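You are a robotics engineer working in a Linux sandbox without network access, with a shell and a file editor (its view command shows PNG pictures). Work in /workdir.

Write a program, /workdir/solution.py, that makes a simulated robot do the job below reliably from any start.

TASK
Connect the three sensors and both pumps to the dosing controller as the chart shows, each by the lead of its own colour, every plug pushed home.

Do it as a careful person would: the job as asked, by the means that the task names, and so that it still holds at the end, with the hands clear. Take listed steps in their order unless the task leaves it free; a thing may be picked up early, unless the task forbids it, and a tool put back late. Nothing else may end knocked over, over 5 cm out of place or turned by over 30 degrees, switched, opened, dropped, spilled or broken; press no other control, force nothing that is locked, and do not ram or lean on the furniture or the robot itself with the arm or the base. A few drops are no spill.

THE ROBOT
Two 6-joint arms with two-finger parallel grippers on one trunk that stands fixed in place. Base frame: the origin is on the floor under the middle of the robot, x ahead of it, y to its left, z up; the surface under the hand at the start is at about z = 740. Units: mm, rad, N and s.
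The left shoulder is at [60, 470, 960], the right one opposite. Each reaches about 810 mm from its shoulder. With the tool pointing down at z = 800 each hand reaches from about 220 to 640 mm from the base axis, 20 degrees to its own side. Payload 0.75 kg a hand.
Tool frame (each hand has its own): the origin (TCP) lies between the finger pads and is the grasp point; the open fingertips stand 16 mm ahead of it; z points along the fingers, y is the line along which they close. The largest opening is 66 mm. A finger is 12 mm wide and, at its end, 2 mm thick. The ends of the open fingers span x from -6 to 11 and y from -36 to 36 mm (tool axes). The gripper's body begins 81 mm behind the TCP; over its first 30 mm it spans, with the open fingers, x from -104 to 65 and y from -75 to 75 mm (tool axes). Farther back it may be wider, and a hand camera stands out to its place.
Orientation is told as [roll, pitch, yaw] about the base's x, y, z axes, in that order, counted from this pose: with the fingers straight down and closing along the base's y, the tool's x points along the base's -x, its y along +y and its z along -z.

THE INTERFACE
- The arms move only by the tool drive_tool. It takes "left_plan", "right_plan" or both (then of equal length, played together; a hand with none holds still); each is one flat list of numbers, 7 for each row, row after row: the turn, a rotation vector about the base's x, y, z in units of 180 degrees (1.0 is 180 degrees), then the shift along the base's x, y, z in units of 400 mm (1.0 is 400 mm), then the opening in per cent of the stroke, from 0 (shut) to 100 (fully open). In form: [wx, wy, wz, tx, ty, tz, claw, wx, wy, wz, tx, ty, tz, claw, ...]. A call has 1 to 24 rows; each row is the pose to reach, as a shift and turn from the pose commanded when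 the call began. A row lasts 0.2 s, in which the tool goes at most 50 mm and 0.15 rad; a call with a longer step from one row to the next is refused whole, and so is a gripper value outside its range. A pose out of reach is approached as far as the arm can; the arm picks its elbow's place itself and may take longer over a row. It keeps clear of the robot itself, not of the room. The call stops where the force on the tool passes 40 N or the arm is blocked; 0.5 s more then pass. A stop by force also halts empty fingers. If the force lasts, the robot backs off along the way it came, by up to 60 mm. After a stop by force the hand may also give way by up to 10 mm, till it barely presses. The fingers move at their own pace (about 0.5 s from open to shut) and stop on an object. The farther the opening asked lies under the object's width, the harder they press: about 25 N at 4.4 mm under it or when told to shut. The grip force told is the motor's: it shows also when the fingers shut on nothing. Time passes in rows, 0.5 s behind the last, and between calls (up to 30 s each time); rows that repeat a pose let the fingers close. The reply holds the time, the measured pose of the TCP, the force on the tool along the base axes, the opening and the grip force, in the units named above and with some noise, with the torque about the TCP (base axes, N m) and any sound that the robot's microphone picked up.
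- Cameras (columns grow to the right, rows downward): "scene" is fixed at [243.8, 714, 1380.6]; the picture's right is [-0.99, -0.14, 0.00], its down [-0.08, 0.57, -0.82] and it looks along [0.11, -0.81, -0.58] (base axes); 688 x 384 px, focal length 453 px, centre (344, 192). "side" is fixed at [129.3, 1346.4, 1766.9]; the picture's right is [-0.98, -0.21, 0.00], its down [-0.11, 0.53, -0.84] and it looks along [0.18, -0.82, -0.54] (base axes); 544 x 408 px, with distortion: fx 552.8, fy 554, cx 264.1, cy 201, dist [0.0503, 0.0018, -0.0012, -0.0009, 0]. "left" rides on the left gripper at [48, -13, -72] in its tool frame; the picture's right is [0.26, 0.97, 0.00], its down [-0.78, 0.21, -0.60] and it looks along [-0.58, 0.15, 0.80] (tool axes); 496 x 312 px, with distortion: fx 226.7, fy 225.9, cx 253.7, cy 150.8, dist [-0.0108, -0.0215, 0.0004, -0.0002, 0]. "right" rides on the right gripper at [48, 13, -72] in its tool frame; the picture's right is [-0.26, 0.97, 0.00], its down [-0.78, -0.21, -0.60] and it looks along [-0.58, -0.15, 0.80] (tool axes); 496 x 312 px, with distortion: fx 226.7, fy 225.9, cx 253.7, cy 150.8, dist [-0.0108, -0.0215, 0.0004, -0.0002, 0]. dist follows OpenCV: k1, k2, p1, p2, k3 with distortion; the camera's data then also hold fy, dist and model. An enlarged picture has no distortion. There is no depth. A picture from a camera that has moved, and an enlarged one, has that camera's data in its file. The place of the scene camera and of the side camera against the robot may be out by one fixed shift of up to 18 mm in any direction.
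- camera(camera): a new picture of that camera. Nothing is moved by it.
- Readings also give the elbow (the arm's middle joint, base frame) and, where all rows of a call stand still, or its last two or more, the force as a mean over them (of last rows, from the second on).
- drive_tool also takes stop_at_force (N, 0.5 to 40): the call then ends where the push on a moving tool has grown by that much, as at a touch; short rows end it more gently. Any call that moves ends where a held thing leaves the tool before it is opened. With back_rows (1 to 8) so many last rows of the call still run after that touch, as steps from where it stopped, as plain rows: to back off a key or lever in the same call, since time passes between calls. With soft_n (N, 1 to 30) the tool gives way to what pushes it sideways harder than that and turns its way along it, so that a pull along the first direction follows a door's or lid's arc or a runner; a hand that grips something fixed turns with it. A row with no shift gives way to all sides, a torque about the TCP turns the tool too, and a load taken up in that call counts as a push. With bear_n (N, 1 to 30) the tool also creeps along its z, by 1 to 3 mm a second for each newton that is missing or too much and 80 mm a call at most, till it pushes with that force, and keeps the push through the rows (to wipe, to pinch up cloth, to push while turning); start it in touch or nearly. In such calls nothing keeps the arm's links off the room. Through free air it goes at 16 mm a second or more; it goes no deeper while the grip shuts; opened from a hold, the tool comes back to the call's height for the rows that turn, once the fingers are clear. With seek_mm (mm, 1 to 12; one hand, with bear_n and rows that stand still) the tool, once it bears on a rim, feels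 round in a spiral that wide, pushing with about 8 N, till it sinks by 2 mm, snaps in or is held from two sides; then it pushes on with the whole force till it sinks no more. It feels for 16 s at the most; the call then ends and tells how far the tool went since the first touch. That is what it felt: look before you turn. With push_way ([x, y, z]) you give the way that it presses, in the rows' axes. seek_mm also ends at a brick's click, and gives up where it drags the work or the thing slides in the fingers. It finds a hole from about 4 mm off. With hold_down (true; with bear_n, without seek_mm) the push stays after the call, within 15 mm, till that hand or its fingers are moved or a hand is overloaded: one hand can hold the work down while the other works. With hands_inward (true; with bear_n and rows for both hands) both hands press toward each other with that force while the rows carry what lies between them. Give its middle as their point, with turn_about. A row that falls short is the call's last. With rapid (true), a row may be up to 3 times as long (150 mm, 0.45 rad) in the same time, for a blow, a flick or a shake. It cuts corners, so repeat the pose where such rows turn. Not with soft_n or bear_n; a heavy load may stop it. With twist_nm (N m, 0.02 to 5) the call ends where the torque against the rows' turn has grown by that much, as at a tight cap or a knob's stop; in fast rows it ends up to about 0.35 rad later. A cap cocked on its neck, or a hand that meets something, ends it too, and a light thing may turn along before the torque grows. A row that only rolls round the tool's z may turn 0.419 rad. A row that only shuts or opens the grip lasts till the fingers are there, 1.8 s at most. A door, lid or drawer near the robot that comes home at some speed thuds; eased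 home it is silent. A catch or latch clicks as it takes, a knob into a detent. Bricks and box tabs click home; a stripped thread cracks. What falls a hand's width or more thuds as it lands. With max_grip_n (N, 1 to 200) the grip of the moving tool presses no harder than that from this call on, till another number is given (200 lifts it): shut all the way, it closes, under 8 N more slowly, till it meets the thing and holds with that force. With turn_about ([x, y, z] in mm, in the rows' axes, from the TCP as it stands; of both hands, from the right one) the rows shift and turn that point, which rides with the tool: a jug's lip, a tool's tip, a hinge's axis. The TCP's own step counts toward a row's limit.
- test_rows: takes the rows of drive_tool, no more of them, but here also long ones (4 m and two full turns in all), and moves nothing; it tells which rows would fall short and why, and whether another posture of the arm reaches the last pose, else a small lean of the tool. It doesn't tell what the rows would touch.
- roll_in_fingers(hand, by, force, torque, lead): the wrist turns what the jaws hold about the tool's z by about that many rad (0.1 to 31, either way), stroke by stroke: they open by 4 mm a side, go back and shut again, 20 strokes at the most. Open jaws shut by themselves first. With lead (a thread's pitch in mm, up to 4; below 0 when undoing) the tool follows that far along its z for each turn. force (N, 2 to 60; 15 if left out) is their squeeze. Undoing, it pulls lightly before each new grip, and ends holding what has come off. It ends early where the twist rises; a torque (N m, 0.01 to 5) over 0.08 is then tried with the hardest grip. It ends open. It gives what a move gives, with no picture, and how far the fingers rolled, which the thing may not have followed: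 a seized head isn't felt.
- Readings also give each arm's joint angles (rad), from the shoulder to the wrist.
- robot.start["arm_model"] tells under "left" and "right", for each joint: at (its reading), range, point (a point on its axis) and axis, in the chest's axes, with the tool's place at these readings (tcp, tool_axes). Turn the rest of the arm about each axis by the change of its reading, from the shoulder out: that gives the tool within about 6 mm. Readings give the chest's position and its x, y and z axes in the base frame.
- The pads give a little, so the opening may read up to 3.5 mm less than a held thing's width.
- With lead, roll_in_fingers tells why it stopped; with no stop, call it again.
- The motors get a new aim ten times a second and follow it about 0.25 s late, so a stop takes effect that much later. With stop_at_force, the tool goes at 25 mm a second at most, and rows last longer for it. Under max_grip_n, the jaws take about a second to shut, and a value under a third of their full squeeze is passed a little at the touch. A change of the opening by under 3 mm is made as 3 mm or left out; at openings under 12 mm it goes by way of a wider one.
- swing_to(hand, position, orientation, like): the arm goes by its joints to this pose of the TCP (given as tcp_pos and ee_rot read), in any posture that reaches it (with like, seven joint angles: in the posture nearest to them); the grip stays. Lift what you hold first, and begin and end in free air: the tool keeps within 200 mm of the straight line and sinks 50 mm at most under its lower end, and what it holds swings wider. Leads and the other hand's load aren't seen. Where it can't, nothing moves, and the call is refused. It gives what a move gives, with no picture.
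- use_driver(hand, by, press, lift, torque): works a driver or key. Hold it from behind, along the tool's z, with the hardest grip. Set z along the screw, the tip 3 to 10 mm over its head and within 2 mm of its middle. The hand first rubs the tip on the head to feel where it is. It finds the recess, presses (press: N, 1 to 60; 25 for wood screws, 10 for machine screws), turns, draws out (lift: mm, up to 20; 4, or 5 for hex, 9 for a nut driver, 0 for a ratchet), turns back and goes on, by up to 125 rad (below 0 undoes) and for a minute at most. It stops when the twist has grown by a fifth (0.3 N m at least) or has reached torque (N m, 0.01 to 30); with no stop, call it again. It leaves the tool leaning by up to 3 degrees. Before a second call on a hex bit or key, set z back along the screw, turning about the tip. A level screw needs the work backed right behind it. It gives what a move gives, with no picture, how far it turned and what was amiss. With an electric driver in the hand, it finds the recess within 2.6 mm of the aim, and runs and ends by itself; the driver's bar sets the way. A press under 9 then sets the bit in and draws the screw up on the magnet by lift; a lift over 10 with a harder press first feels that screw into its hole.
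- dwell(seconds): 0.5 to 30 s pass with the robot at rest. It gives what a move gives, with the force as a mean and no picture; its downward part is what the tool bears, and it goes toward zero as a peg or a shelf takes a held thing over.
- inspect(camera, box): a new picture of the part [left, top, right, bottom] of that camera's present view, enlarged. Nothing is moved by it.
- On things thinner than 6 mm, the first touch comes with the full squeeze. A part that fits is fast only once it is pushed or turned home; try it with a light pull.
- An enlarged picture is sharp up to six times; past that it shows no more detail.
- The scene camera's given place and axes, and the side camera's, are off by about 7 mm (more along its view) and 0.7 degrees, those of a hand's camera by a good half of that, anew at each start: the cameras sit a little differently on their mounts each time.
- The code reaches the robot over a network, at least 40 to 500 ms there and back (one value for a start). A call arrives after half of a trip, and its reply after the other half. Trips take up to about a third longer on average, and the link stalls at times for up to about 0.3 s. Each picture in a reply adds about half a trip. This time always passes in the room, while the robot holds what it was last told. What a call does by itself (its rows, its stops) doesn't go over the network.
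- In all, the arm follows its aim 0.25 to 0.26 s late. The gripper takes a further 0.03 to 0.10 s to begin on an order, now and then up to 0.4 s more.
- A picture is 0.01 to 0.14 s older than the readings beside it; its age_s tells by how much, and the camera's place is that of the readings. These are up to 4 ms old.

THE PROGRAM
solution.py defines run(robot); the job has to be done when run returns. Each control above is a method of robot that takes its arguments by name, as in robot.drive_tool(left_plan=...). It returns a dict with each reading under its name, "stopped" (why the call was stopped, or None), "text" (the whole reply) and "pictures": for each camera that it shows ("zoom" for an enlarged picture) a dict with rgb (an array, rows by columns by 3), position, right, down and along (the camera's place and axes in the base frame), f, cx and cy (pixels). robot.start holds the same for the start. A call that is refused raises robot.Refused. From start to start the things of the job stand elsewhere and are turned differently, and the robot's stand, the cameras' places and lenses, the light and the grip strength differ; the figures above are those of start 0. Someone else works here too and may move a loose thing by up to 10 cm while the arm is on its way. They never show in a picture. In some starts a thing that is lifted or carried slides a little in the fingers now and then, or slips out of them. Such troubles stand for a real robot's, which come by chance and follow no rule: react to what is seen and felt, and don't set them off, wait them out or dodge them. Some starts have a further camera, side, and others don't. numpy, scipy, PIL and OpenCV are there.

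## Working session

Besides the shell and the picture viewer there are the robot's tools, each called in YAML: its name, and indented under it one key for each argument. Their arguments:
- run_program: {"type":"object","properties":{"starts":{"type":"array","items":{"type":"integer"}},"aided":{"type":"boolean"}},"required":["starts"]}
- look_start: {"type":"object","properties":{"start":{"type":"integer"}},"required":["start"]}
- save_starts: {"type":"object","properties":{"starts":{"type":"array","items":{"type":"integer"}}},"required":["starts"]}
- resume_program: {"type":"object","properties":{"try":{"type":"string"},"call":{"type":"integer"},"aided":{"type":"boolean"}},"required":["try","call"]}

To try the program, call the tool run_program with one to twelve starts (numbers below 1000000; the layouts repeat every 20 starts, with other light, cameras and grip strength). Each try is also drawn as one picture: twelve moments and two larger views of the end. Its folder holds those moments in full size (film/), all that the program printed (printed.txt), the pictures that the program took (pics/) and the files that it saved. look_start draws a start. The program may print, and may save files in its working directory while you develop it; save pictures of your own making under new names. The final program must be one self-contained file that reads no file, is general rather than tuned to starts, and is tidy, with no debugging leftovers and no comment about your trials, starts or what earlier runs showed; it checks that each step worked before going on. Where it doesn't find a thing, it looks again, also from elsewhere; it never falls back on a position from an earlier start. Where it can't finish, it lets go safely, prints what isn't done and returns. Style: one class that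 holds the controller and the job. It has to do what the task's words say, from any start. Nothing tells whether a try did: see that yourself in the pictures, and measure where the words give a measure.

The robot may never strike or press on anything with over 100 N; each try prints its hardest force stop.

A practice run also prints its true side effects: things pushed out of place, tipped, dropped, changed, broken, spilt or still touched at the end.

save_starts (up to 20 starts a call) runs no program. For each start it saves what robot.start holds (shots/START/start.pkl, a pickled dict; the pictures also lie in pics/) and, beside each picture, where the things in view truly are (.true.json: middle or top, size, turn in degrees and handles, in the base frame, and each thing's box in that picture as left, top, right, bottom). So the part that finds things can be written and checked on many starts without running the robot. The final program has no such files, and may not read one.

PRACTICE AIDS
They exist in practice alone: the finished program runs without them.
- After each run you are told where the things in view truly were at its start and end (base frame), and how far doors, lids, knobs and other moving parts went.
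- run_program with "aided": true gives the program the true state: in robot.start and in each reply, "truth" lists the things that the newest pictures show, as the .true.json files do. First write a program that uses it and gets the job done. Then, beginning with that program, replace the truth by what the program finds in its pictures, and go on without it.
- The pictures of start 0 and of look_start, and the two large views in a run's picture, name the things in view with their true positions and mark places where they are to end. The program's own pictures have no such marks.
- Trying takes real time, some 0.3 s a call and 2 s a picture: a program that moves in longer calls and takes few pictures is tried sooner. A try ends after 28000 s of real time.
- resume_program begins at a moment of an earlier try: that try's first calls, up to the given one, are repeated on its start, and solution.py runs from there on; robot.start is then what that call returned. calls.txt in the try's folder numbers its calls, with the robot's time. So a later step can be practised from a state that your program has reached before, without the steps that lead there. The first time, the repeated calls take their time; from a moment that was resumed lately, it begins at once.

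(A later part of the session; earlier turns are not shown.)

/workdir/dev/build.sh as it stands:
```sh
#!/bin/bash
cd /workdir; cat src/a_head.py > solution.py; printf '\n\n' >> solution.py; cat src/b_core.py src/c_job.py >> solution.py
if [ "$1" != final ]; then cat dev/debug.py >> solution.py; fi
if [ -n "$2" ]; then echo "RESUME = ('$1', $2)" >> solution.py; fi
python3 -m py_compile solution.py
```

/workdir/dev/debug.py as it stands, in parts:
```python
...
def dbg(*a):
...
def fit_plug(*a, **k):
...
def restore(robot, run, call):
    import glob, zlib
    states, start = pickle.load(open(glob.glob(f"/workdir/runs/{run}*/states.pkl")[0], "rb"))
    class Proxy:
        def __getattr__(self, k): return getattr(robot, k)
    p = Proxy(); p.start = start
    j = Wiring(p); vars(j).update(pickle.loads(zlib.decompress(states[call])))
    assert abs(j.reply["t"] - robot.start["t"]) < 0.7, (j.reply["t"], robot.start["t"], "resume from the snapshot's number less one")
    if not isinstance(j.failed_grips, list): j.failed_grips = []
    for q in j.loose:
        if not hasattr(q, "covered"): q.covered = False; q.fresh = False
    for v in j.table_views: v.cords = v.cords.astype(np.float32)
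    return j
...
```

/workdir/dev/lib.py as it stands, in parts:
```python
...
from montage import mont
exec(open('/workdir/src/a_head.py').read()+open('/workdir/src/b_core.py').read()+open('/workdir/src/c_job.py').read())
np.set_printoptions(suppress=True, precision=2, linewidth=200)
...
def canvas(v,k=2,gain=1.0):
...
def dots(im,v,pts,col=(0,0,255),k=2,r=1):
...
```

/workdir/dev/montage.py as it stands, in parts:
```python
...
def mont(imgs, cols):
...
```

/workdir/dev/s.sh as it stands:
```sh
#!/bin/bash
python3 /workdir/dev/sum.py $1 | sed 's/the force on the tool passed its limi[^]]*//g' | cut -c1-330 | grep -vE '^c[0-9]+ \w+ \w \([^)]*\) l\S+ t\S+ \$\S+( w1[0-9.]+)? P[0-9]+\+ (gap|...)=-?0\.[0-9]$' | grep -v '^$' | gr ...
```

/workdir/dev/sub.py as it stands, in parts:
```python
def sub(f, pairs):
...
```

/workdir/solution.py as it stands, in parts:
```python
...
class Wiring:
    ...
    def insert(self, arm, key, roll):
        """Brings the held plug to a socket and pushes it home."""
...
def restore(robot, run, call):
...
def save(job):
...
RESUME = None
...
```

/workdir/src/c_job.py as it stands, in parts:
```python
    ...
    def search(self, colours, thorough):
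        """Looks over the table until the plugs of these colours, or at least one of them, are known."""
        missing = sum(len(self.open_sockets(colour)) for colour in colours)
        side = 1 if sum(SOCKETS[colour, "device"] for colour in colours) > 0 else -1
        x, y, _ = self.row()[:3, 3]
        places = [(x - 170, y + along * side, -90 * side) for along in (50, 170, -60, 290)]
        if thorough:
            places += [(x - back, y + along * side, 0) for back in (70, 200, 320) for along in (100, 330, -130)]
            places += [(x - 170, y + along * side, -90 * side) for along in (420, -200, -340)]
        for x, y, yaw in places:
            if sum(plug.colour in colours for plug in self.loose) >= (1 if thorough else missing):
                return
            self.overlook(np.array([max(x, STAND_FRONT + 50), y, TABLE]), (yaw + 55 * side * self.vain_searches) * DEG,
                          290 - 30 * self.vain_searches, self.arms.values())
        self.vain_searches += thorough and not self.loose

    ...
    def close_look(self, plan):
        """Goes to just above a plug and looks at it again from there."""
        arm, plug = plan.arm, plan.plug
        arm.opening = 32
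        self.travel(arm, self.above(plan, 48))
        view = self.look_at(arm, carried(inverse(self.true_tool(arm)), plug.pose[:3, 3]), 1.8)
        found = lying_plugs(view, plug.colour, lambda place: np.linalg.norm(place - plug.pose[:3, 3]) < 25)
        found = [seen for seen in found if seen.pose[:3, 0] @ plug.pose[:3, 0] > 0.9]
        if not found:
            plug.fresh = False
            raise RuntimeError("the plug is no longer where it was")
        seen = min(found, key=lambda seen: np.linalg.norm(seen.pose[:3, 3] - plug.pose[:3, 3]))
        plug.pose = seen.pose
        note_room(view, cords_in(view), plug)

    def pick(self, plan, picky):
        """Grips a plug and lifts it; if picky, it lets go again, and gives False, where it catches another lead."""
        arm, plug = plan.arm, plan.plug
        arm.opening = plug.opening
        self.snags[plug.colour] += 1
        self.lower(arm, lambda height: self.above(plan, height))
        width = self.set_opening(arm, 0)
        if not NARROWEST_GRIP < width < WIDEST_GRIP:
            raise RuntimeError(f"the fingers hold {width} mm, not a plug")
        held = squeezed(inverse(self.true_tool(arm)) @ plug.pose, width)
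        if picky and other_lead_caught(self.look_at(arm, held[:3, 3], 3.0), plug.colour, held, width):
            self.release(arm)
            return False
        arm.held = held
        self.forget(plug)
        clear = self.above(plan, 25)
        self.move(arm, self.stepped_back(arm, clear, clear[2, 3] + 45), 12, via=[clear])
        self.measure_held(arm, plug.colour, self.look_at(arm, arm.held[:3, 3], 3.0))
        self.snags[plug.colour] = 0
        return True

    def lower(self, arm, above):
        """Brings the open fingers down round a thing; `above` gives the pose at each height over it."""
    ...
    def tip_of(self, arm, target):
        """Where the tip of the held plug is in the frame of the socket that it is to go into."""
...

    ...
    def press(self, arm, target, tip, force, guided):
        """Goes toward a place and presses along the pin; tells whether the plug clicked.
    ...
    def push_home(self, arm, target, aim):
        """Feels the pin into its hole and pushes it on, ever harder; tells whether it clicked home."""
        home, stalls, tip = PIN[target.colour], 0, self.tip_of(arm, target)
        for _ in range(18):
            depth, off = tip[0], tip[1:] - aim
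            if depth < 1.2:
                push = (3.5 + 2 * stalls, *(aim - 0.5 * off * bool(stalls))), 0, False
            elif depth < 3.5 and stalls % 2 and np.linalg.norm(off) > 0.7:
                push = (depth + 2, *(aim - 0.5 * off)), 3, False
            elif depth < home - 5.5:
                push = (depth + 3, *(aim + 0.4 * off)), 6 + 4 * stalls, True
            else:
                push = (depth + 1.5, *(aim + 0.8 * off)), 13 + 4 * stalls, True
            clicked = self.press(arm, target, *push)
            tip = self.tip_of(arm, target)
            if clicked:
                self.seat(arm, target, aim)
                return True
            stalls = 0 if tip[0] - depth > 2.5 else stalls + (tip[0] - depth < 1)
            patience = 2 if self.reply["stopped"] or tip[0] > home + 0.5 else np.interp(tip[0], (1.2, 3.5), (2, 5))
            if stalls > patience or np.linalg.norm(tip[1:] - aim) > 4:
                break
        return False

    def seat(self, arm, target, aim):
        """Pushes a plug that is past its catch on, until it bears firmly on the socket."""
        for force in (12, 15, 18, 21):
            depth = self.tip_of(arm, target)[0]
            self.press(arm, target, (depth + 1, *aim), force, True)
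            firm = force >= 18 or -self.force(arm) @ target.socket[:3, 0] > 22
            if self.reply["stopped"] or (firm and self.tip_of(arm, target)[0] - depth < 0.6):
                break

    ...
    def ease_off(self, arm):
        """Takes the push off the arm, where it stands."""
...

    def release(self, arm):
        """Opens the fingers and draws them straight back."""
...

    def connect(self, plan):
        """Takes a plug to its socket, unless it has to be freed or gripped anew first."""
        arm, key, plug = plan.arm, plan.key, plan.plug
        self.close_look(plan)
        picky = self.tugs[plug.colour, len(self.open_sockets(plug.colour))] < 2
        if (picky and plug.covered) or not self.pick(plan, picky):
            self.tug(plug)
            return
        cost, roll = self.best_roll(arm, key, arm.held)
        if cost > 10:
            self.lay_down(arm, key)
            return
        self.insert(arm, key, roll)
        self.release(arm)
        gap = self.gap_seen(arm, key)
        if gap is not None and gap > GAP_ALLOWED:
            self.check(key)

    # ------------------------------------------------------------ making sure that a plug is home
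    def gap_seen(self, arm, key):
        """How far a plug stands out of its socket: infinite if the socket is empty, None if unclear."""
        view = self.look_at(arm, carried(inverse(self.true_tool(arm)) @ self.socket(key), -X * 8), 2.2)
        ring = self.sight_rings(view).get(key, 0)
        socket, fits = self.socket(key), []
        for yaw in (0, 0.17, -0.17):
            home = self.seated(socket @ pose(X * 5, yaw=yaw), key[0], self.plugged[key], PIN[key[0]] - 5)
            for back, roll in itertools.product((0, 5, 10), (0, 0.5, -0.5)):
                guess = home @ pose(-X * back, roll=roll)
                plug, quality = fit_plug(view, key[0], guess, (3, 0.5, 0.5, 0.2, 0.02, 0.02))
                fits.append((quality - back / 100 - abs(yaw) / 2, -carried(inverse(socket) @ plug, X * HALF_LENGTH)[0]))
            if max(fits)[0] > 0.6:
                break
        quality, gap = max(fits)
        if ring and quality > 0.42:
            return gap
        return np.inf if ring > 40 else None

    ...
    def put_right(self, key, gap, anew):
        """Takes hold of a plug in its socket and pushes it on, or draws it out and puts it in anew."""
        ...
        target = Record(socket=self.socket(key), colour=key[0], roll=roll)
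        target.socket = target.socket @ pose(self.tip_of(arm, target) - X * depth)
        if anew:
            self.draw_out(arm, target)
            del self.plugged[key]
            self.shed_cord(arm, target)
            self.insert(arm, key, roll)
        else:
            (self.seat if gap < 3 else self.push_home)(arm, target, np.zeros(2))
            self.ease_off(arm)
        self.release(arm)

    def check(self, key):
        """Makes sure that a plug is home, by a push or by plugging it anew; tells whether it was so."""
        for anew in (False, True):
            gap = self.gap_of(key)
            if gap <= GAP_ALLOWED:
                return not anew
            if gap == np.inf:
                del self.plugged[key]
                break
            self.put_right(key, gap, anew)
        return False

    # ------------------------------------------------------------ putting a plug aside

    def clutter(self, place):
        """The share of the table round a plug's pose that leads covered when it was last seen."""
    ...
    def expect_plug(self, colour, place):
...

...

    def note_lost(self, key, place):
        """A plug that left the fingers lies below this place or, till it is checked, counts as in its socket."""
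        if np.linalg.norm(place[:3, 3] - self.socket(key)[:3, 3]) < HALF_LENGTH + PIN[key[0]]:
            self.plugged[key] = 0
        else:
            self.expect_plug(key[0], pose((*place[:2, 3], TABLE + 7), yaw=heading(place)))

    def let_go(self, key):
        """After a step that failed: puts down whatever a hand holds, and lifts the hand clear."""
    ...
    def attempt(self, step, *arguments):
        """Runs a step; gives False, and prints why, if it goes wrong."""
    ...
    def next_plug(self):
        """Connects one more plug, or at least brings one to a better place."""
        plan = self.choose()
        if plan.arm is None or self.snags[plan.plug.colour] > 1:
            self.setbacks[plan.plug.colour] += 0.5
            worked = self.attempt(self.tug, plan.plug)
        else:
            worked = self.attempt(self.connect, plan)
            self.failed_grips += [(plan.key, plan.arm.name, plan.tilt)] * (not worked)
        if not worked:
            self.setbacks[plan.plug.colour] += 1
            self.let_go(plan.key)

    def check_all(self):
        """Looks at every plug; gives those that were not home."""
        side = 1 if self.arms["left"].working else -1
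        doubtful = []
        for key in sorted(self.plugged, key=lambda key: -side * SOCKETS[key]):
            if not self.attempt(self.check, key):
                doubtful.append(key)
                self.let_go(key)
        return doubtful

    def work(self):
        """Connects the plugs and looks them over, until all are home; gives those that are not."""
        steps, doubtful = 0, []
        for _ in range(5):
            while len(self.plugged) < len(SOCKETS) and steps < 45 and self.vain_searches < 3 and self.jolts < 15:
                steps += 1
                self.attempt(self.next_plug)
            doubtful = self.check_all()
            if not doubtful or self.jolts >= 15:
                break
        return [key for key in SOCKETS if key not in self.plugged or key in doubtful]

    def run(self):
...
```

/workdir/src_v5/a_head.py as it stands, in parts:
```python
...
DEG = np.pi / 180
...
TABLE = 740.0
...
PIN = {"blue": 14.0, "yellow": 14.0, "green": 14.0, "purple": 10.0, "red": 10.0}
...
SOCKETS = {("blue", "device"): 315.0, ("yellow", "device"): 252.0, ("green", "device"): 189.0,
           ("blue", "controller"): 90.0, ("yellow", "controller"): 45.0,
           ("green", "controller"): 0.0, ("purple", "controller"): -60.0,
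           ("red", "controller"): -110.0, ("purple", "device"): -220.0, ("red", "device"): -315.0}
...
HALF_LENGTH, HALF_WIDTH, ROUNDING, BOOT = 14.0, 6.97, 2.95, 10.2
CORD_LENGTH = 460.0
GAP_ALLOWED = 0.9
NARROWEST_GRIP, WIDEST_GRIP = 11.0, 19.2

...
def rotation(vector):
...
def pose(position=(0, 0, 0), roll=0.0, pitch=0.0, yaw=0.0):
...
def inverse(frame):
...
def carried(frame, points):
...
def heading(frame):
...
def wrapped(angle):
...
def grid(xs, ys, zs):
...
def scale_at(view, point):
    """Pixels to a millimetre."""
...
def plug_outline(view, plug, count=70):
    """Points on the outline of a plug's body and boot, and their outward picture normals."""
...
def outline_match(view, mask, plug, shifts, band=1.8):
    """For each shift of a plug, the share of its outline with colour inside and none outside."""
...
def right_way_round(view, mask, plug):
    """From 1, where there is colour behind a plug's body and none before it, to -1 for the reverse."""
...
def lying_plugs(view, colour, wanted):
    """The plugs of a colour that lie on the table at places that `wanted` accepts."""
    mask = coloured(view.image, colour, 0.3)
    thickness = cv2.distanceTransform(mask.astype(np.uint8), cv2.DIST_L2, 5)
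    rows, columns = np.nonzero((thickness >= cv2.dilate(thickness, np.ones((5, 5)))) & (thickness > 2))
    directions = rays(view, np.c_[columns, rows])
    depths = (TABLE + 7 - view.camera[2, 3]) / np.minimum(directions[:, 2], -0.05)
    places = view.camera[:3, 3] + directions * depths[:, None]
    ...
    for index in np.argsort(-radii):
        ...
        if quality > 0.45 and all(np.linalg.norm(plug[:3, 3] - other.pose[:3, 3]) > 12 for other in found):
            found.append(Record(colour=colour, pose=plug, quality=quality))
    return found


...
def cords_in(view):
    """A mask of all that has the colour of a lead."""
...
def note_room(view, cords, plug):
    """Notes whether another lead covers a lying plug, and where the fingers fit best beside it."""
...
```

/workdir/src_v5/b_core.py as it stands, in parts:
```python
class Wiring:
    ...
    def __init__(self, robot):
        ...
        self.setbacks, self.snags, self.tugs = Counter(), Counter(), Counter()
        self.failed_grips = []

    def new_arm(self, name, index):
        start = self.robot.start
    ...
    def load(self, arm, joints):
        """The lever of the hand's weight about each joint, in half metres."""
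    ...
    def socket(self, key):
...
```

```bash
cd /workdir && dev/build.sh 028_start49 133 && cat >> solution.py <<'EOF'
def run(robot):
    job = restore(robot, *RESUME)
    try: job.insert(job.arms["left"], ("yellow", "device"), 0)
    finally: save(job)
EOF
```

```text
(no output)
```

resume_program:
  try: "028_start49"
  call: 131

```text
start 49: the program ran to its end; ended at 240 s after 17 calls; force stops 0; side effects: dc yellow lead b is still touched; picture: runs/029_start49/film.png
truly, at the start (base frame, mm): blue lead middle [338.0, 195.0, 747.0]; blue plug middle [254.0, 85.0, 747.0], turned 55.0 degrees; blue plug middle [289.0, 66.0, 747.0], turned -107.0 degrees; yellow lead middle [323.0, 278.0, 743.0]; yellow plug middle [346.0, 141.0, 747.0], turned -167.0 degrees; yellow plug middle [383.0, 152.0, 747.0], turned -49.0 degrees; green lead middle [387.0, 148.0, 743.0]; green plug middle [434.0, 15.0, 747.0], turned -161.0 degrees; green plug middle [468.0, 36.0, 747.0], turned -122.0 degrees; purple lead middle [278.0, -158.0, 743.0]; purple plug middle [325.0, -29.0, 747.0], turned -60.0 degrees; purple plug middle [360.0, -48.0, 747.0], turned -52.0 degrees; red lead middle [403.0, -252.0, 743.0]; red plug middle [446.0, -122.0, 747.0], turned -120.0 degrees; red plug middle [482.0, -140.0, 747.0], turned -127.0 degrees
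truly, at the end (base frame, mm): blue lead middle [318.0, 205.0, 760.0]; blue plug middle [242.0, 92.0, 747.0], turned 152.0 degrees; blue plug middle [278.0, 74.0, 747.0], turned 152.0 degrees; yellow lead middle [354.0, 289.0, 749.0]; yellow plug middle [354.0, 145.0, 747.0], turned -64.0 degrees; yellow plug middle [518.0, 262.0, 785.0], turned -9.0 degrees; green lead middle [416.0, 185.0, 754.0]; green plug middle [504.0, 22.0, 747.0], turned -156.0 degrees; green plug middle [518.0, 199.0, 785.0], turned -82.0 degrees; purple lead middle [278.0, -158.0, 743.0]; purple plug middle [325.0, -29.0, 747.0], turned -60.0 degrees; purple plug middle [360.0, -48.0, 747.0], turned -52.0 degrees; red lead middle [400.0, -249.0, 743.0]; red plug middle [446.0, -122.0, 747.0], turned -93.0 degrees; red plug middle [467.0, -129.0, 747.0], turned 85.0 degrees; lead chart middle [770.0, -36.0, 873.0], turned -94.0 degrees
```

```bash
cd /workdir && grep -E "press|push|held|PUSH|rings|!!" runs/029_start49/dbg.txt | cut -c1-170
```

```text
  rings v0 {} local [0. 0. 0.] [0. 0. 0.] row [533.    3.4   0.2] -0.8
  rings v1 {'yed': 25} local [ 0.3 -0.5 -0.4] [-0.   0.  -0.1] row [533.    3.4   0.2] -0.8
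  held v1 q0.75 n31 change [ 0.5  0.2 -0.6] [-0.  -0.5  0.1]
  push from [-0.9  0.5  0.6] aim [0.  0.3]
   press c9 f0 want [3.5 0.  0.3] tip [ 2.3  0.9 -0.4] F [-12.1, 6.2, 1.6]
   press c10 f6g want [5.3 0.3 0. ] tip [ 5.3  0.1 -2.1] F [-16.2, 4.7, 1.5]
   press c11 f6g want [ 8.3  0.  -0.6] tip [ 6.1 -0.1 -1.6] F [-12.5, 3.0, 3.9]
   press c12 f10g want [ 9.1 -0.  -0.5] tip [ 9.   0.1 -1.7] F [-12.5, 2.5, 2.5]
   press c13 f13g want [10.5  0.1 -1.3] tip [10.2 -0.1 -2. ] F [-21.3, 5.9, 4.3]
   press c14 f13g want [11.7 -0.1 -1.6] tip [11.  -0.2 -2.1] F [-25.7, 8.0, 4.0]
  !! c15 t235.5 ['heard: snap']
   press c15 f17g want [12.5 -0.2 -1.7] tip [14.5 -0.3 -2. ] F [-16.6, 3.7, 2.7]
   press c16 f12g want [15.5  0.   0.3] tip [15.5 -0.2 -2.2] F [-22.9, 6.7, 0.9]
   press c17 f15g want [16.5  0.   0.3] tip [15.6 -0.3 -2.3] F [-23.0, 5.4, 3.7]
  PUSH True
```

```bash
cd /workdir && grep "HOME" runs/028_start41/dbg.txt | grep -E "puc|bld" | cut -c1-150; python3 - <<'EOF'
import re,glob,numpy as np
R=[]
for f in glob.glob('runs/02[78]_start*/dbg.txt'):
    for l in open(f):
        m=re.match(r' HOME v(\d+) (\w+) (\S+) q(\S+) ring \S+ \[(.*?)\] \[(.*?)\]',l)
        if m and m[3] not in('inf','None'): R.append((m[2],float(m[3]),float(m[4]),*map(float,m[6].split())))
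for k in ('bld','yed','grd','blc','yec','grc','puc','rec','pud','red'):
    A=np.array([r[1:] for r in R if r[0]==k]); print(k,len(A),'gap',np.percentile(A[:,0],[5,50,95,100]).round(2),'q',np.percentile(A[:,1],[0,10,50]).round(2),'pitch',np.percentile(A[:,3],[0,50,100]),'yaw',np.percentile(A[:,4],[0,5,50,95,100]).round(1))
EOF
```

```text
 HOME v62 bld -0.2 q0.87 ring 19 [0.1 0.1 0. ] [-3.6  0.2  0.2]
 HOME v98 puc -0.4 q0.79 ring 18 [0.4 0.4 0. ] [ 1.1  0.3 -1.1]
 HOME v110 bld 0.9 q0.88 ring 25 [-0.9  0.2  0. ] [-1.9  0.1 -0.5]
 HOME v116 puc -0.5 q0.74 ring 15 [ 0.5  0.3 -0.1] [-0.6  0.1 -1. ]
 HOME v138 bld 0.8 q0.89 ring 26 [-0.8 -0.   0. ] [-2.2 -0.   0.2]
 HOME v144 puc 0.5 q0.81 ring 24 [-0.3 -2.5 -1.5] [ 1.8 -3.1  7.8]
bld 50 gap [-0.2   0.    0.85  1.3 ] q [0.84 0.87 0.92] pitch [-0.4  0.1  0.5] yaw [-0.6 -0.3  0.3  0.8  1.1]
yed 50 gap [-0.3   0.    0.65  0.8 ] q [0.77 0.83 0.89] pitch [-0.6   0.15  0.8 ] yaw [-0.7 -0.6 -0.1  0.5  1.4]
grd 49 gap [-0.36 -0.1   0.2   0.3 ] q [0.81 0.85 0.92] pitch [0.  0.3 0.7] yaw [-0.7 -0.5  0.   0.7  0.8]
blc 46 gap [-0.7 -0.4  0.   0.2] q [0.7  0.75 0.84] pitch [-0.3  0.4  0.7] yaw [-0.5 -0.4 -0.1  0.4  0.8]
yec 49 gap [-0.6  -0.2   0.36  0.6 ] q [0.63 0.71 0.81] pitch [-0.2  0.2  0.8] yaw [-1.4 -1.3 -0.3  0.4  0.7]
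grc 40 gap [-0.6  -0.35  0.03  0.9 ] q [0.62 0.73 0.85] pitch [-0.1  0.4  0.8] yaw [-1.8 -1.7 -0.6  0.1  0.3]
puc 50 gap [-0.9  -0.5   0.45  0.7 ] q [0.45 0.72 0.82] pitch [-3.1  0.3  0.8] yaw [-1.4 -0.9  0.   0.9  7.8]
rec 48 gap [-1.03 -0.5   0.39  1.4 ] q [0.65 0.67 0.76] pitch [-0.2  0.5  1. ] yaw [-2.8 -0.7  0.1  1.7  2.4]
pud 49 gap [-0.66 -0.3   0.    0.4 ] q [0.68 0.75 0.83] pitch [-0.3  0.2  0.6] yaw [-0.9 -0.8 -0.2  0.2  0.3]
red 47 gap [-1.   -0.4   0.07  0.9 ] q [0.64 0.68 0.8 ] pitch [-0.2  0.3  1.3] yaw [-2.7 -1.7 -0.2  0.4  0.4]
```

```bash
cd /workdir && python3 - <<'EOF'
exec(open('dev/sub.py').read())
sub('src/a_head.py',[("GAP_ALLOWED = 0.9\n","GAP_WANTED, GAP_ALLOWED = 0.65, 1.1\n")])
sub('src/b_core.py',[("        self.failed_grips = []\n","        self.failed_grips = []\n        self.pushed_again = set()\n")])
sub('src/c_job.py',[
# seat follows the hole
("""                self.seat(arm, target, aim)
                return True""","""                self.seat(arm, target)
                return True"""),
("""    def seat(self, arm, target, aim):""","""    def seat(self, arm, target):"""),
("""            depth = self.tip_of(arm, target)[0]
            self.press(arm, target, (depth + 1, *aim), force, True)
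""","""            depth, *off = self.tip_of(arm, target)
            self.press(arm, target, (depth + 1, *np.multiply(0.8, off)), force, True)
"""),
("""        else:
            (self.seat if gap < 3 else self.push_home)(arm, target, np.zeros(2))
            self.ease_off(arm)
        self.release(arm)
""","""        elif gap < 3:
            self.seat(arm, target)
        else:
            self.push_home(arm, target, np.zeros(2))
        self.ease_off(arm)
        self.release(arm)
"""),
# gaps
("""        gap = self.gap_seen(arm, key)
        if gap is not None and gap > GAP_ALLOWED:
            self.check(key)
""","""        gap = self.gap_seen(arm, key)
        if gap is not None and gap > GAP_WANTED:
            self.check(key)
"""),
("""        socket, fits = self.socket(key), []
""","""        socket, fits = self.socket(key), []
        front = grid((HALF_LENGTH,), (-HALF_WIDTH, HALF_WIDTH), (-HALF_WIDTH, HALF_WIDTH))
"""),
("""key[0], self.plugged[key], PIN[key[0]] - 5)""","""key[0], self.plugged.get(key, 0), PIN[key[0]] - 5)"""),
("""                fits.append((quality - back / 100 - abs(yaw) / 2, -carried(inverse(socket) @ plug, X * HALF_LENGTH)[0]))
""","""                gap = -carried(inverse(socket) @ plug, front)[:, 0].min()
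                fits.append((quality - back / 100 - abs(yaw) / 2, gap))
"""),
("""            if gap <= GAP_ALLOWED:
                return not anew
            if gap == np.inf:
                del self.plugged[key]
                break
            self.put_right(key, gap, anew)
""","""            if gap == np.inf:
                self.plugged.pop(key, None)
                break
            self.plugged.setdefault(key, 0)
            if gap <= (GAP_ALLOWED if key in self.pushed_again else GAP_WANTED):
                return not anew
            self.pushed_again.add(key)
            self.put_right(key, gap, anew)
"""),
# lost plugs
('''    def note_lost(self, key, place):
        """A plug that left the fingers lies below this place or, till it is checked, counts as in its socket."""
        if np.linalg.norm(place[:3, 3] - self.socket(key)[:3, 3]) < HALF_LENGTH + PIN[key[0]]:
            self.plugged[key] = 0
        else:
            self.expect_plug(key[0], pose((*place[:2, 3], TABLE + 7), yaw=heading(place)))
''','''    def note_lost(self, key, place):
        """A plug that left the fingers is sought below this place; near its socket, that is checked first."""
        self.expect_plug(key[0], pose((*place[:2, 3], TABLE + 7), yaw=heading(place)))
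        if np.linalg.norm(place[:3, 3] - self.socket(key)[:3, 3]) < 45:
            self.plugged[key] = 0
'''),
("""            self.let_go(plan.key)

    def check_all(self):
        \"\"\"Looks at every plug; gives those that were not home.\"\"\"
        side = 1 if self.arms["left"].working else -1
        doubtful = []
        for key in sorted(self.plugged, key=lambda key: -side * SOCKETS[key]):
            if not self.attempt(self.check, key):
                doubtful.append(key)
                self.let_go(key)
        return doubtful
""","""            self.let_go(plan.key)
            if plan.key in self.plugged:
                self.was_home(plan.key)

    def was_home(self, key):
        home = self.attempt(self.check, key)
        if not home:
            self.let_go(key)
        return home

    def check_all(self):
        \"\"\"Looks at every socket; gives those whose plugs were not home.\"\"\"
        side = 1 if self.arms["left"].working else -1
        return [key for key in sorted(SOCKETS, key=lambda key: -side * SOCKETS[key]) if not self.was_home(key)]
"""),
("""        steps, doubtful = 0, []
        for _ in range(5):
            while len(self.plugged) < len(SOCKETS) and steps < 45 and self.vain_searches < 3 and self.jolts < 15:
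""","""        steps, doubtful = 0, []
        for turn in range(5):
            while len(self.plugged) < len(SOCKETS) and steps < 45 and self.vain_searches <= turn and self.jolts < 15:
"""),
("""        return [key for key in SOCKETS if key not in self.plugged or key in doubtful]
""","""        return doubtful
"""),
("""                          290 - 30 * self.vain_searches, self.arms.values())""","""                          290 - 20 * self.vain_searches, self.arms.values())"""),
# snags
("""        self.snags[plug.colour] += 1
        self.lower(""","""        self.lower("""),
("""        arm, key, plug = plan.arm, plan.key, plan.plug
        self.close_look(plan)
""","""        arm, key, plug = plan.arm, plan.key, plan.plug
        self.snags[plug.colour] += 1
        self.close_look(plan)
"""),
])
EOF
grep -n "GAP_" src/c_job.py
```

```text
524:        if gap is not None and gap > GAP_WANTED:
558:        return 2 * GAP_ALLOWED
601:            if gap <= (GAP_ALLOWED if key in self.pushed_again else GAP_WANTED):
```

```bash
cd /workdir && python3 - <<'EOF'
import pickle
for r in ('028_start42','028_start43'):
    s,_=pickle.load(open(f'runs/{r}/states.pkl','rb')); print(r,sorted(s)[:32])
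EOF
sed -n 462,473p runs/028_start42/calls.txt; sed -n 350,392p runs/028_start43/calls.txt | tail -12
```

```text
028_start42 [37, 52, 60, 75, 94, 107, 119, 132, 150, 163, 183, 199, 220, 232, 250, 263, 281, 296, 317, 329, 343, 353, 366, 435, 449, 467, 474, 482, 490, 496, 504, 512]
028_start43 [31, 46, 54, 68, 87, 100, 112, 124, 144, 156, 176, 189, 205, 218, 235, 247, 265, 279, 298, 310, 328, 342, 352, 365, 387, 426, 508, 527, 547, 593, 612]
462 699.2 s drive_tool
463 700.1 s drive_tool
464 701.6 s drive_tool
465 703.6 s drive_tool
466 703.8 s inspect
467 707.8 s drive_tool
468 708.0 s inspect
469 713.3 s drive_tool
470 714.4 s drive_tool
471 714.6 s inspect
472 717.9 s drive_tool
473 718.1 s inspect
381 617.5 s drive_tool
382 619.0 s drive_tool
383 620.5 s drive_tool
384 622.4 s drive_tool
385 624.5 s drive_tool
386 624.9 s inspect
387 630.2 s drive_tool
388 630.6 s inspect
389 632.7 s drive_tool
390 633.2 s inspect
391 635.6 s drive_tool
392 635.9 s inspect
```

```bash
cd /workdir && dev/build.sh 028_start42 467
```

```text
(no output)
```

resume_program:
  try: "028_start42"
  call: 465

```text
start 42: the program crashed; ended at 1165 s after 276 calls; force stops 0; side effects: none; picture: runs/030_start42/film.png
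truly, at the start (base frame, mm): blue lead middle [314.0, 190.0, 743.0]; blue plug middle [257.0, 62.0, 747.0], turned -131.0 degrees; blue plug middle [296.0, 53.0, 747.0], turned 142.0 degrees; yellow lead middle [397.0, 246.0, 743.0]; yellow plug middle [357.0, 116.0, 747.0], turned -92.0 degrees; yellow plug middle [393.0, 104.0, 747.0], turned 88.0 degrees; green lead middle [434.0, 147.0, 743.0]; green plug middle [420.0, 6.0, 747.0], turned -141.0 degrees; green plug middle [459.0, 16.0, 747.0], turned -115.0 degrees; purple lead middle [392.0, -184.0, 743.0]; purple plug middle [302.0, -80.0, 747.0], turned 0.0 degrees; purple plug middle [335.0, -59.0, 747.0], turned 9.0 degrees; red lead middle [506.0, -173.0, 780.0]; red plug middle [444.0, -68.0, 747.0], turned 20.0 degrees; red plug middle [481.0, -51.0, 747.0], turned 23.0 degrees
truly, at the end (base frame, mm): blue lead middle [400.0, 213.0, 759.0]; blue plug middle [518.0, 100.0, 785.0], turned -26.0 degrees; blue plug middle [518.0, 325.0, 785.0], turned -22.0 degrees; yellow lead middle [399.0, 172.0, 757.0]; yellow plug middle [518.0, 55.0, 785.0], turned 88.0 degrees; yellow plug middle [518.0, 262.0, 785.0], turned -30.0 degrees; green lead middle [393.0, 163.0, 752.0]; green plug middle [485.0, 14.0, 747.0], turned 82.0 degrees; green plug middle [518.0, 199.0, 785.0], turned -98.0 degrees; purple lead middle [392.0, -135.0, 770.0]; purple plug middle [515.0, -50.0, 785.0], turned 96.0 degrees; purple plug middle [516.0, -210.0, 785.0], turned -22.0 degrees; red lead middle [395.0, -213.0, 781.0]; red plug middle [516.0, -305.0, 785.0], turned 90.0 degrees; red plug middle [437.0, -111.0, 757.0], turned -180.0 degrees; lead chart middle [758.0, -146.0, 873.0], turned -77.0 degrees
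plug is no longer where it was
tug: the cord can't be gripped
connect: the plug is no longer where it was
connect: the plug is no longer where it was
tug: the cord can't be gripped
connect: the plug is no longer where it was
connect: the plug is no longer where it was
tug: the cord can't be gripped
connect: the plug is no longer where it was
connect: the plug is no longer where it was
tug: the cord can't be gripped
connect: the plug is no longer where it was
connect: the plug is no longer where it was
tug: the cord can't be gripped
connect: the plug is no longer where it was
connect: the plug is no longer where it was
tug: the cord can't be gripped
Traceback (most recent call last):
  File "solution.py", line 1702, in run
    try: job.run()
         ~~~~~~~^^
  File "solution.py", line 1588, in run
    left = self.work() if ready else list(SOCKETS)
           ~~~~~~~~~^^
  File "solution.py", line 1581, in work
    doubtful = self.check_all()
  File "solution.py", line 1612, in new
    try: r = old(self, *a, **k)
             ~~~^^^^^^^^^^^^^^^
  File "solution.py", line 1572, in check_all
    return [key for key in sorted(SOCKETS, key=lambda key: -side * SOCKETS[key]) if not self.was_home(key)]
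                                                                                        ~~~~~~~~~~~~~^^^^^
  File "solution.py", line 1564, in was_home
    home = self.attempt(self.check, key)
  File "solution.py", line 1537, in attempt
    return step(*arguments) is not False
           ~~~~^^^^^^^^^^^^
  File "solution.py", line 1612, in new
    try: r = old(self, *a, **k)
             ~~~^^^^^^^^^^^^^^^
  File "solution.py", line 1461, in check
    gap = self.gap_of(key)
  File "solution.py", line 1420, in gap_of
    gap = self.gap_seen(arm, key) if arm else None
          ~~~~~~~~~~~~~^^^^^^^^^^
  File "solution.py", line 1616, in new
    if after: after(self, r, *a, **k)
              ~~~~~^^^^^^^^^^^^^^^^^^
  File "solution.py", line 1662, in _home
    v = LOG[-1]; p, q = max(_FIT, key=lambda f: f[1]); v.plug = p; d = inverse(s.seated(s.socket(key), key[0], s.plugged[key], PIN[key[0]])) @ p
                                                                                                               ~~~~~~~~~^^^^^
KeyError: ('red', 'controller')
```

```bash
cd /workdir && sed -i 's/s.plugged\[key\], PIN/s.plugged.get(key, 0), PIN/' dev/debug.py && cat > dev/t9.py <<'EOF'
exec(open('/workdir/dev/lib.py').read())
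import time
j,vs=load('028_start42')
far=vs[109]
p=[q for q in lying_plugs(far,'red',lambda pl: np.linalg.norm(pl-[440,-104,747])<30)][0]
print(p.pose[:3,3],heading(p.pose)/DEG,p.quality, far.camera[:3,3])
ims=[]
for n in (110,113,111,116,122,125):
    v=vs[n]; sight=far.camera[:3,3]-p.pose[:3,3]; sight/=sight[2]
    fits=[]; t=time.time()
    for pitch,turn,roll in grid((0.5,0.8,1.1),(0,.4,-.4),(0,.5,-.5)):
        g=pose(p.pose[:3,3]+sight*(24*np.sin(pitch)-5),roll,pitch,heading(p.pose)+turn)
        f,q=fit_plug(v,'red',g,(8,8,5,.3,.3,.3),colour_edges); fits.append((q,f,(pitch,turn,roll)))
    fits.sort(key=lambda f:-f[0]); print(n,v.kind,round(time.time()-t,2))
    for q,f,s in fits[:4]: print('  ',round(q,2),f[:3,3],'h',round(heading(f)/DEG),'pitch',round(-np.arcsin(f[2,0])/DEG),np.array(s))
    im=canvas(v,1); dots(im,v,plug_outline(v,fits[0][1],40)[0],(0,255,255),1,1); ims.append(im)
cv2.imwrite('dev/m.png',mont(ims,3))
EOF
python3 dev/t9.py
```

```text
[ 440.   -103.71  746.03] 152.08191796910472 0.9873417721518988 [ 340.01 -154.2  1002.2 ]
110 close_look 0.4
   0.83 [ 435.89 -106.5   754.67] h 130 pitch 43 [0.8 0.  0. ]
   0.83 [ 435.88 -106.52  754.68] h 130 pitch 43 [ 0.8  0.  -0.5]
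   0.83 [ 435.89 -106.53  754.72] h 130 pitch 43 [ 0.8 -0.4 -0.5]
   0.77 [ 435.86 -106.03  754.76] h 128 pitch 41 [ 0.5 -0.4  0.5]
113 close_look 0.39
   0.8 [ 435.38 -106.25  754.35] h 131 pitch 43 [ 0.8 -0.4  0.5]
   0.8 [ 435.38 -106.26  754.36] h 131 pitch 43 [ 0.8 -0.4 -0.5]
   0.78 [ 435.45 -106.4   754.51] h 131 pitch 43 [0.8 0.  0. ]
   0.78 [ 435.45 -106.41  754.53] h 131 pitch 43 [ 0.8  0.  -0.5]
111 overlook 0.37
   1.0 [ 436.29 -106.06  751.25] h 131 pitch 42 [0.5 0.  0.5]
   1.0 [ 436.28 -106.05  751.22] h 131 pitch 42 [ 0.5  0.  -0.5]
   1.0 [ 436.26 -106.02  751.17] h 131 pitch 42 [ 0.5 -0.4  0. ]
   1.0 [ 436.33 -106.1   751.47] h 131 pitch 42 [ 0.5 -0.4  0.5]
116 close_look 0.38
   0.87 [ 436.06 -106.96  755.11] h 130 pitch 44 [ 0.8  0.  -0.5]
   0.87 [ 436.07 -106.94  755.09] h 130 pitch 44 [ 0.8 -0.4 -0.5]
   0.77 [ 436.11 -106.3   755.22] h 126 pitch 41 [ 0.5 -0.4  0.5]
   0.77 [ 436.14 -106.31  755.24] h 126 pitch 41 [ 0.5 -0.4 -0.5]
122 close_look 0.34
   1.0 [ 436.09 -107.16  753.95] h 131 pitch 42 [0.5 0.  0.5]
   1.0 [ 436.1  -107.16  753.94] h 131 pitch 42 [ 0.5  0.  -0.5]
   1.0 [ 436.09 -107.16  753.97] h 131 pitch 42 [ 0.5 -0.4  0.5]
   1.0 [ 436.1  -107.16  753.95] h 131 pitch 42 [ 0.5 -0.4 -0.5]
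125 close_look 0.39
   0.98 [ 435.17 -106.8   753.7 ] h 130 pitch 42 [ 0.5 -0.4  0. ]
   0.98 [ 435.13 -106.75  753.6 ] h 131 pitch 42 [0.5 0.  0.5]
   0.98 [ 435.15 -106.78  753.67] h 130 pitch 42 [ 0.5  0.  -0.5]
   0.98 [ 435.16 -106.79  753.66] h 130 pitch 42 [ 0.5 -0.4  0.5]
```

View /workdir/dev/m.png

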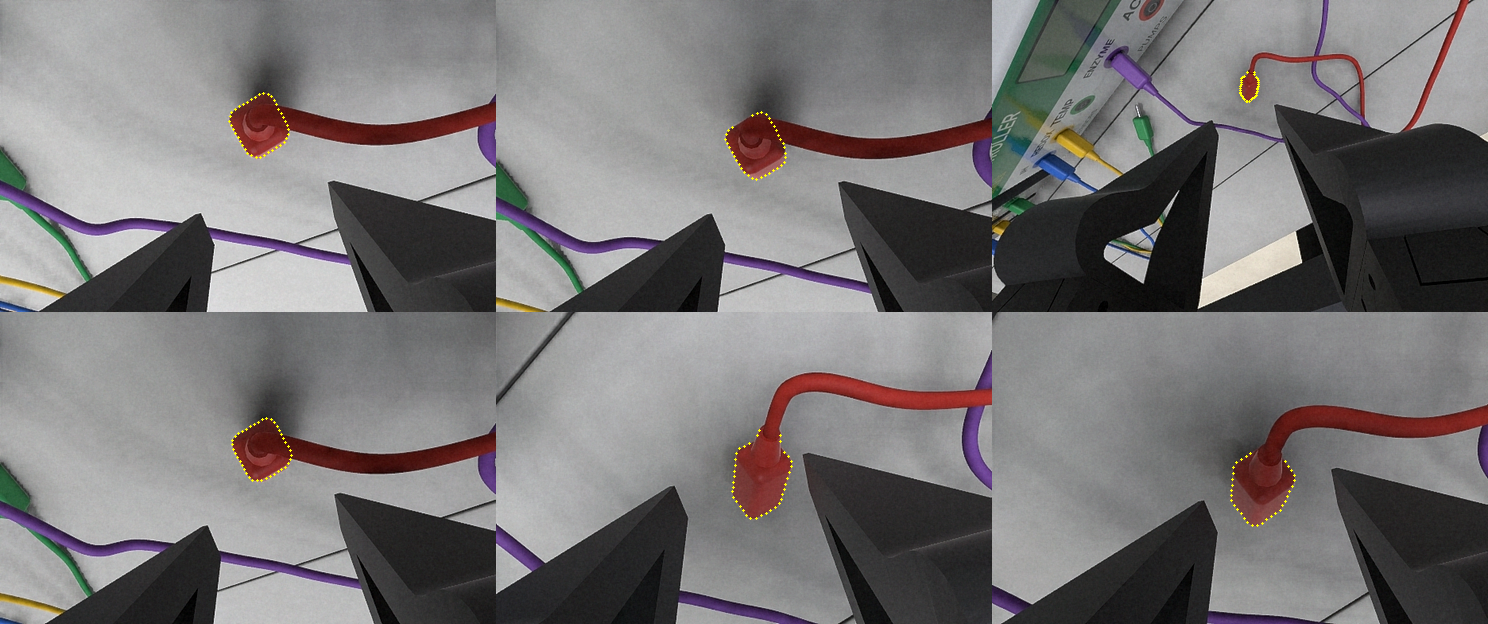

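```bash
cd /workdir && cat > dev/t9.py <<'EOF'
exec(open('/workdir/dev/lib.py').read())
import time
j,vs=load('028_start42')
def plug_near(view, colour, mask, place):
    def fitted(guess, slack):
        plug, quality = fit_plug(view, colour, guess, (8, 8, 3, slack, slack, 0.3), colour_edges)
        return quality + 0.15 * right_way_round(view, mask, plug) - slack / 2, plug, quality
    guesses = []
    for yaw in np.arange(24) * 15 * DEG:
        shifts = grid((-6, -3, 0, 3, 6), (-2, 0, 2), (0,)) @ rotation(Z * yaw).T
        match = outline_match(view, mask, pose(place, yaw=yaw), shifts)
        guesses.append((match.max(), yaw, place + shifts[match.argmax()]))
    guesses.sort(key=lambda guess: -guess[0])
    opposite = next(g for g in guesses if abs(wrapped(g[1] - guesses[0][1])) > 100 * DEG)
    fits = [fitted(pose(at, yaw=yaw), 0.08) for match, yaw, at in (guesses[0], opposite) if match > 0.35]
    print('   match',guesses[0][0],opposite[0],[(round(f[2],2),round(heading(f[1])/DEG)) for f in fits])
    if fits and max(fit[2] for fit in fits) < 0.8 and scale_at(view, place) > 1.2:
        for _, flat, _ in list(fits):
            sight = (view.camera[:3, 3] - flat[:3, 3]) / (view.camera[2, 3] - flat[2, 3])
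            fits += [fitted(pose(flat[:3, 3] + sight * (place[2] + 14 * pitch - flat[2, 3]), roll, pitch, heading(flat)), 0.25)
                     for roll in (0.35, -0.35) for pitch in (0, 0.45, 0.8)]
    return max(fits, key=lambda fit: fit[0], default=(0, None, 0))
for n in (110,113,111,116,119,122,125,128,131):
    v=vs[n]; print(n,v.kind)
    for p in lying_plugs(v,'red',lambda pl: np.linalg.norm(pl-[440,-104,747])<25):
        f=p.pose; print('  ',round(p.quality,2),f[:3,3],'h',round(heading(f)/DEG),'pitch',round(-np.arcsin(f[2,0])/DEG))
EOF
python3 dev/t9.py
```

```text
110 close_look
   match 0.5893735 0.56428474 [(np.float64(0.36), -91), (np.float64(0.26), 88)]
113 close_look
   match 0.6445923 0.486726 [(np.float64(0.19), 58), (np.float64(0.22), -94)]
111 overlook
   match 0.6079259 0.50179034 [(np.float64(0.39), 131), (np.float64(0.25), -37)]
116 close_look
   match 0.57698005 0.53846157 [(np.float64(0.27), 86), (np.float64(0.28), -19)]
119 close_look
   match 0.5925926 0.5483871 [(np.float64(0.32), -93), (np.float64(0.28), 38)]
122 close_look
   match 0.57573086 0.47809246 [(np.float64(0.14), 124), (np.float64(0.31), -45)]
   1.0 [ 436.09 -107.16  753.94] h 131 pitch 42
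125 close_look
   match 0.6938319 0.55172414 [(np.float64(0.19), 103), (np.float64(0.18), -77)]
   0.98 [ 435.22 -106.84  753.83] h 130 pitch 42
128 close_look
   match 0.5711207 0.5555556 [(np.float64(0.16), 4), (np.float64(0.36), -92)]
131 close_look
   match 0.557581 0.51020664 [(np.float64(0.23), -11), (np.float64(0.22), 81)]
```

```bash
cd /workdir && python3 - <<'EOF'
exec(open('dev/sub.py').read())
sub('src/a_head.py',[
("""            found.append(Record(colour=colour, pose=plug, quality=quality))
    return found
""","""            found.append(Record(colour=colour, pose=plug, quality=quality, eye=view.camera[:3, 3]))
    return found


def standing_plug(view, plug):
    \"\"\"The best fit for a plug that seemed to lie flat from afar, should its cord hold it up on its pin.\"\"\"
    place, fits = plug.pose[:3, 3], []
    sight = (plug.eye - place) / (plug.eye[2] - place[2])
    for pitch, turn, roll in grid((0.5, 0.8, 1.1), (0, 0.4, -0.4), (0, 0.5, -0.5)):
        guess = pose(place + sight * (TABLE + 22 * np.sin(pitch) - place[2]), roll, pitch, heading(plug.pose) + turn)
        fits.append(fit_plug(view, plug.colour, guess, (8, 8, 5, 0.3, 0.3, 0.3), colour_edges))
    best, quality = max(fits, key=lambda fit: fit[1])
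    return Record(colour=plug.colour, pose=best, quality=quality, eye=view.camera[:3, 3])
""")])
sub('src/c_job.py',[
('''        """Goes to just above a plug and looks at it again from there."""''','''        """Goes to just above a plug and looks at it again; tells whether it still points the same way."""'''),
("""        found = [seen for seen in found if seen.pose[:3, 0] @ plug.pose[:3, 0] > 0.9]
        if not found:
            plug.fresh = False
            raise RuntimeError("the plug is no longer where it was")
        seen = min(found, key=lambda seen: np.linalg.norm(seen.pose[:3, 3] - plug.pose[:3, 3]))
        plug.pose = seen.pose
        note_room(view, cords_in(view), plug)
""","""        seen = min((seen for seen in found if seen.pose[:3, 0] @ plug.pose[:3, 0] > 0.9), default=None,
                   key=lambda seen: np.linalg.norm(seen.pose[:3, 3] - plug.pose[:3, 3]))
        if seen is None or seen.quality < 0.6:
            standing = standing_plug(view, plug)
            seen = standing if standing.quality > 0.75 else seen
        if seen is None:
            plug.fresh = False
            raise RuntimeError("the plug is no longer where it was")
        same_way = seen.pose[:3, 0] @ plug.pose[:3, 0] > 0.9
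        plug.pose, plug.eye = seen.pose, seen.eye
        note_room(view, cords_in(view), plug)
        return same_way
"""),
("""        self.close_look(plan)
        picky""","""        if not self.close_look(plan):
            return
        picky"""),
])
sub('dev/debug.py',[("""        if not hasattr(q, "covered"): q.covered = False; q.fresh = False""","""        if not hasattr(q, "eye"): q.fresh = False""")])
EOF
dev/build.sh 028_start42 467
```

```text
(no output)
```

resume_program:
  try: "028_start42"
  call: 465

```text
start 42: the program ran to its end; ended at 883 s after 123 calls; force stops 0; side effects: none; picture: runs/031_start42/film.png
truly, at the start (base frame, mm): blue lead middle [314.0, 190.0, 743.0]; blue plug middle [257.0, 62.0, 747.0], turned -131.0 degrees; blue plug middle [296.0, 53.0, 747.0], turned 142.0 degrees; yellow lead middle [397.0, 246.0, 743.0]; yellow plug middle [357.0, 116.0, 747.0], turned -92.0 degrees; yellow plug middle [393.0, 104.0, 747.0], turned 88.0 degrees; green lead middle [434.0, 147.0, 743.0]; green plug middle [420.0, 6.0, 747.0], turned -141.0 degrees; green plug middle [459.0, 16.0, 747.0], turned -115.0 degrees; purple lead middle [392.0, -184.0, 743.0]; purple plug middle [302.0, -80.0, 747.0], turned 0.0 degrees; purple plug middle [335.0, -59.0, 747.0], turned 9.0 degrees; red lead middle [506.0, -173.0, 780.0]; red plug middle [444.0, -68.0, 747.0], turned 20.0 degrees; red plug middle [481.0, -51.0, 747.0], turned 23.0 degrees
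truly, at the end (base frame, mm): blue lead middle [400.0, 213.0, 759.0]; blue plug middle [518.0, 100.0, 785.0], turned -45.0 degrees; blue plug middle [518.0, 325.0, 785.0], turned -19.0 degrees; yellow lead middle [395.0, 158.0, 758.0]; yellow plug middle [518.0, 55.0, 785.0], turned 90.0 degrees; yellow plug middle [518.0, 262.0, 785.0], turned -40.0 degrees; green lead middle [402.0, 137.0, 763.0]; green plug middle [518.0, 10.0, 785.0], turned 88.0 degrees; green plug middle [518.0, 199.0, 785.0], turned -105.0 degrees; purple lead middle [400.0, -129.0, 759.0]; purple plug middle [515.0, -50.0, 785.0], turned 95.0 degrees; purple plug middle [516.0, -210.0, 785.0], turned -22.0 degrees; red lead middle [405.0, -192.0, 776.0]; red plug middle [516.0, -305.0, 785.0], turned 90.0 degrees; red plug middle [516.0, -100.0, 785.0], turned 41.0 degrees
all ten plugs are home
```

```bash
cd /workdir && dev/s.sh 031; grep -E "close|held" runs/031_start42/dbg.txt | head; dev/build.sh dev && cat dev/faults.py >> solution.py
```

```text
===== 031_start42
c5 rec r (440,-104 h152 c0.0) l-16 t22 $5.6
CHECK c40 t761.3 red=None red=-0.1 pud=0.2 rec=-0.3 puc=0.6 grc=inf yec=-0.2 blc=-0.5 grd=0.0 yed=-0.2 bld=-0.0
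CHECK c100 t849.0 bld=-0.1 yed=-0.1 grd=0.1 blc=-0.3 yec=0.1 grc=-0.4 puc=0.6 rec=-0.4 pud=0.1 red=None red=-0.1
END plugged 10 setbacks {'red': 4, 'green': 1} calls 124 t 883.4 wall 294 cpu 11
  close v2 re(436,-107,755 h131 q0.97 c0.0*) 0 28
  close v3 re(435,-107,753 h130 q0.97 c0.0*) 0 28
  held v5 q0.82 n1 change [-1.5 -0.5  1.5] [ 1.3  2.2 -1.3]
  held v7 q0.80 n1 change [ 1.2  0.8 -1. ] [43.5  4.   4.9]
  held v8 q0.72 n1 change [ 0.1 -0.  -0. ] [-0.1 -0.1  0.2]
  close v22 gr(486,21,747 h-40 q1.00 c0.0*) 0 28
  held v24 q0.73 n1 change [ 1.7  0.4 -0.2] [28.  -5.5 -1.4]
  held v26 q0.68 n31 change [-0.3 -0.3 -1.4] [-0.5 -1.4 -0.2]
```

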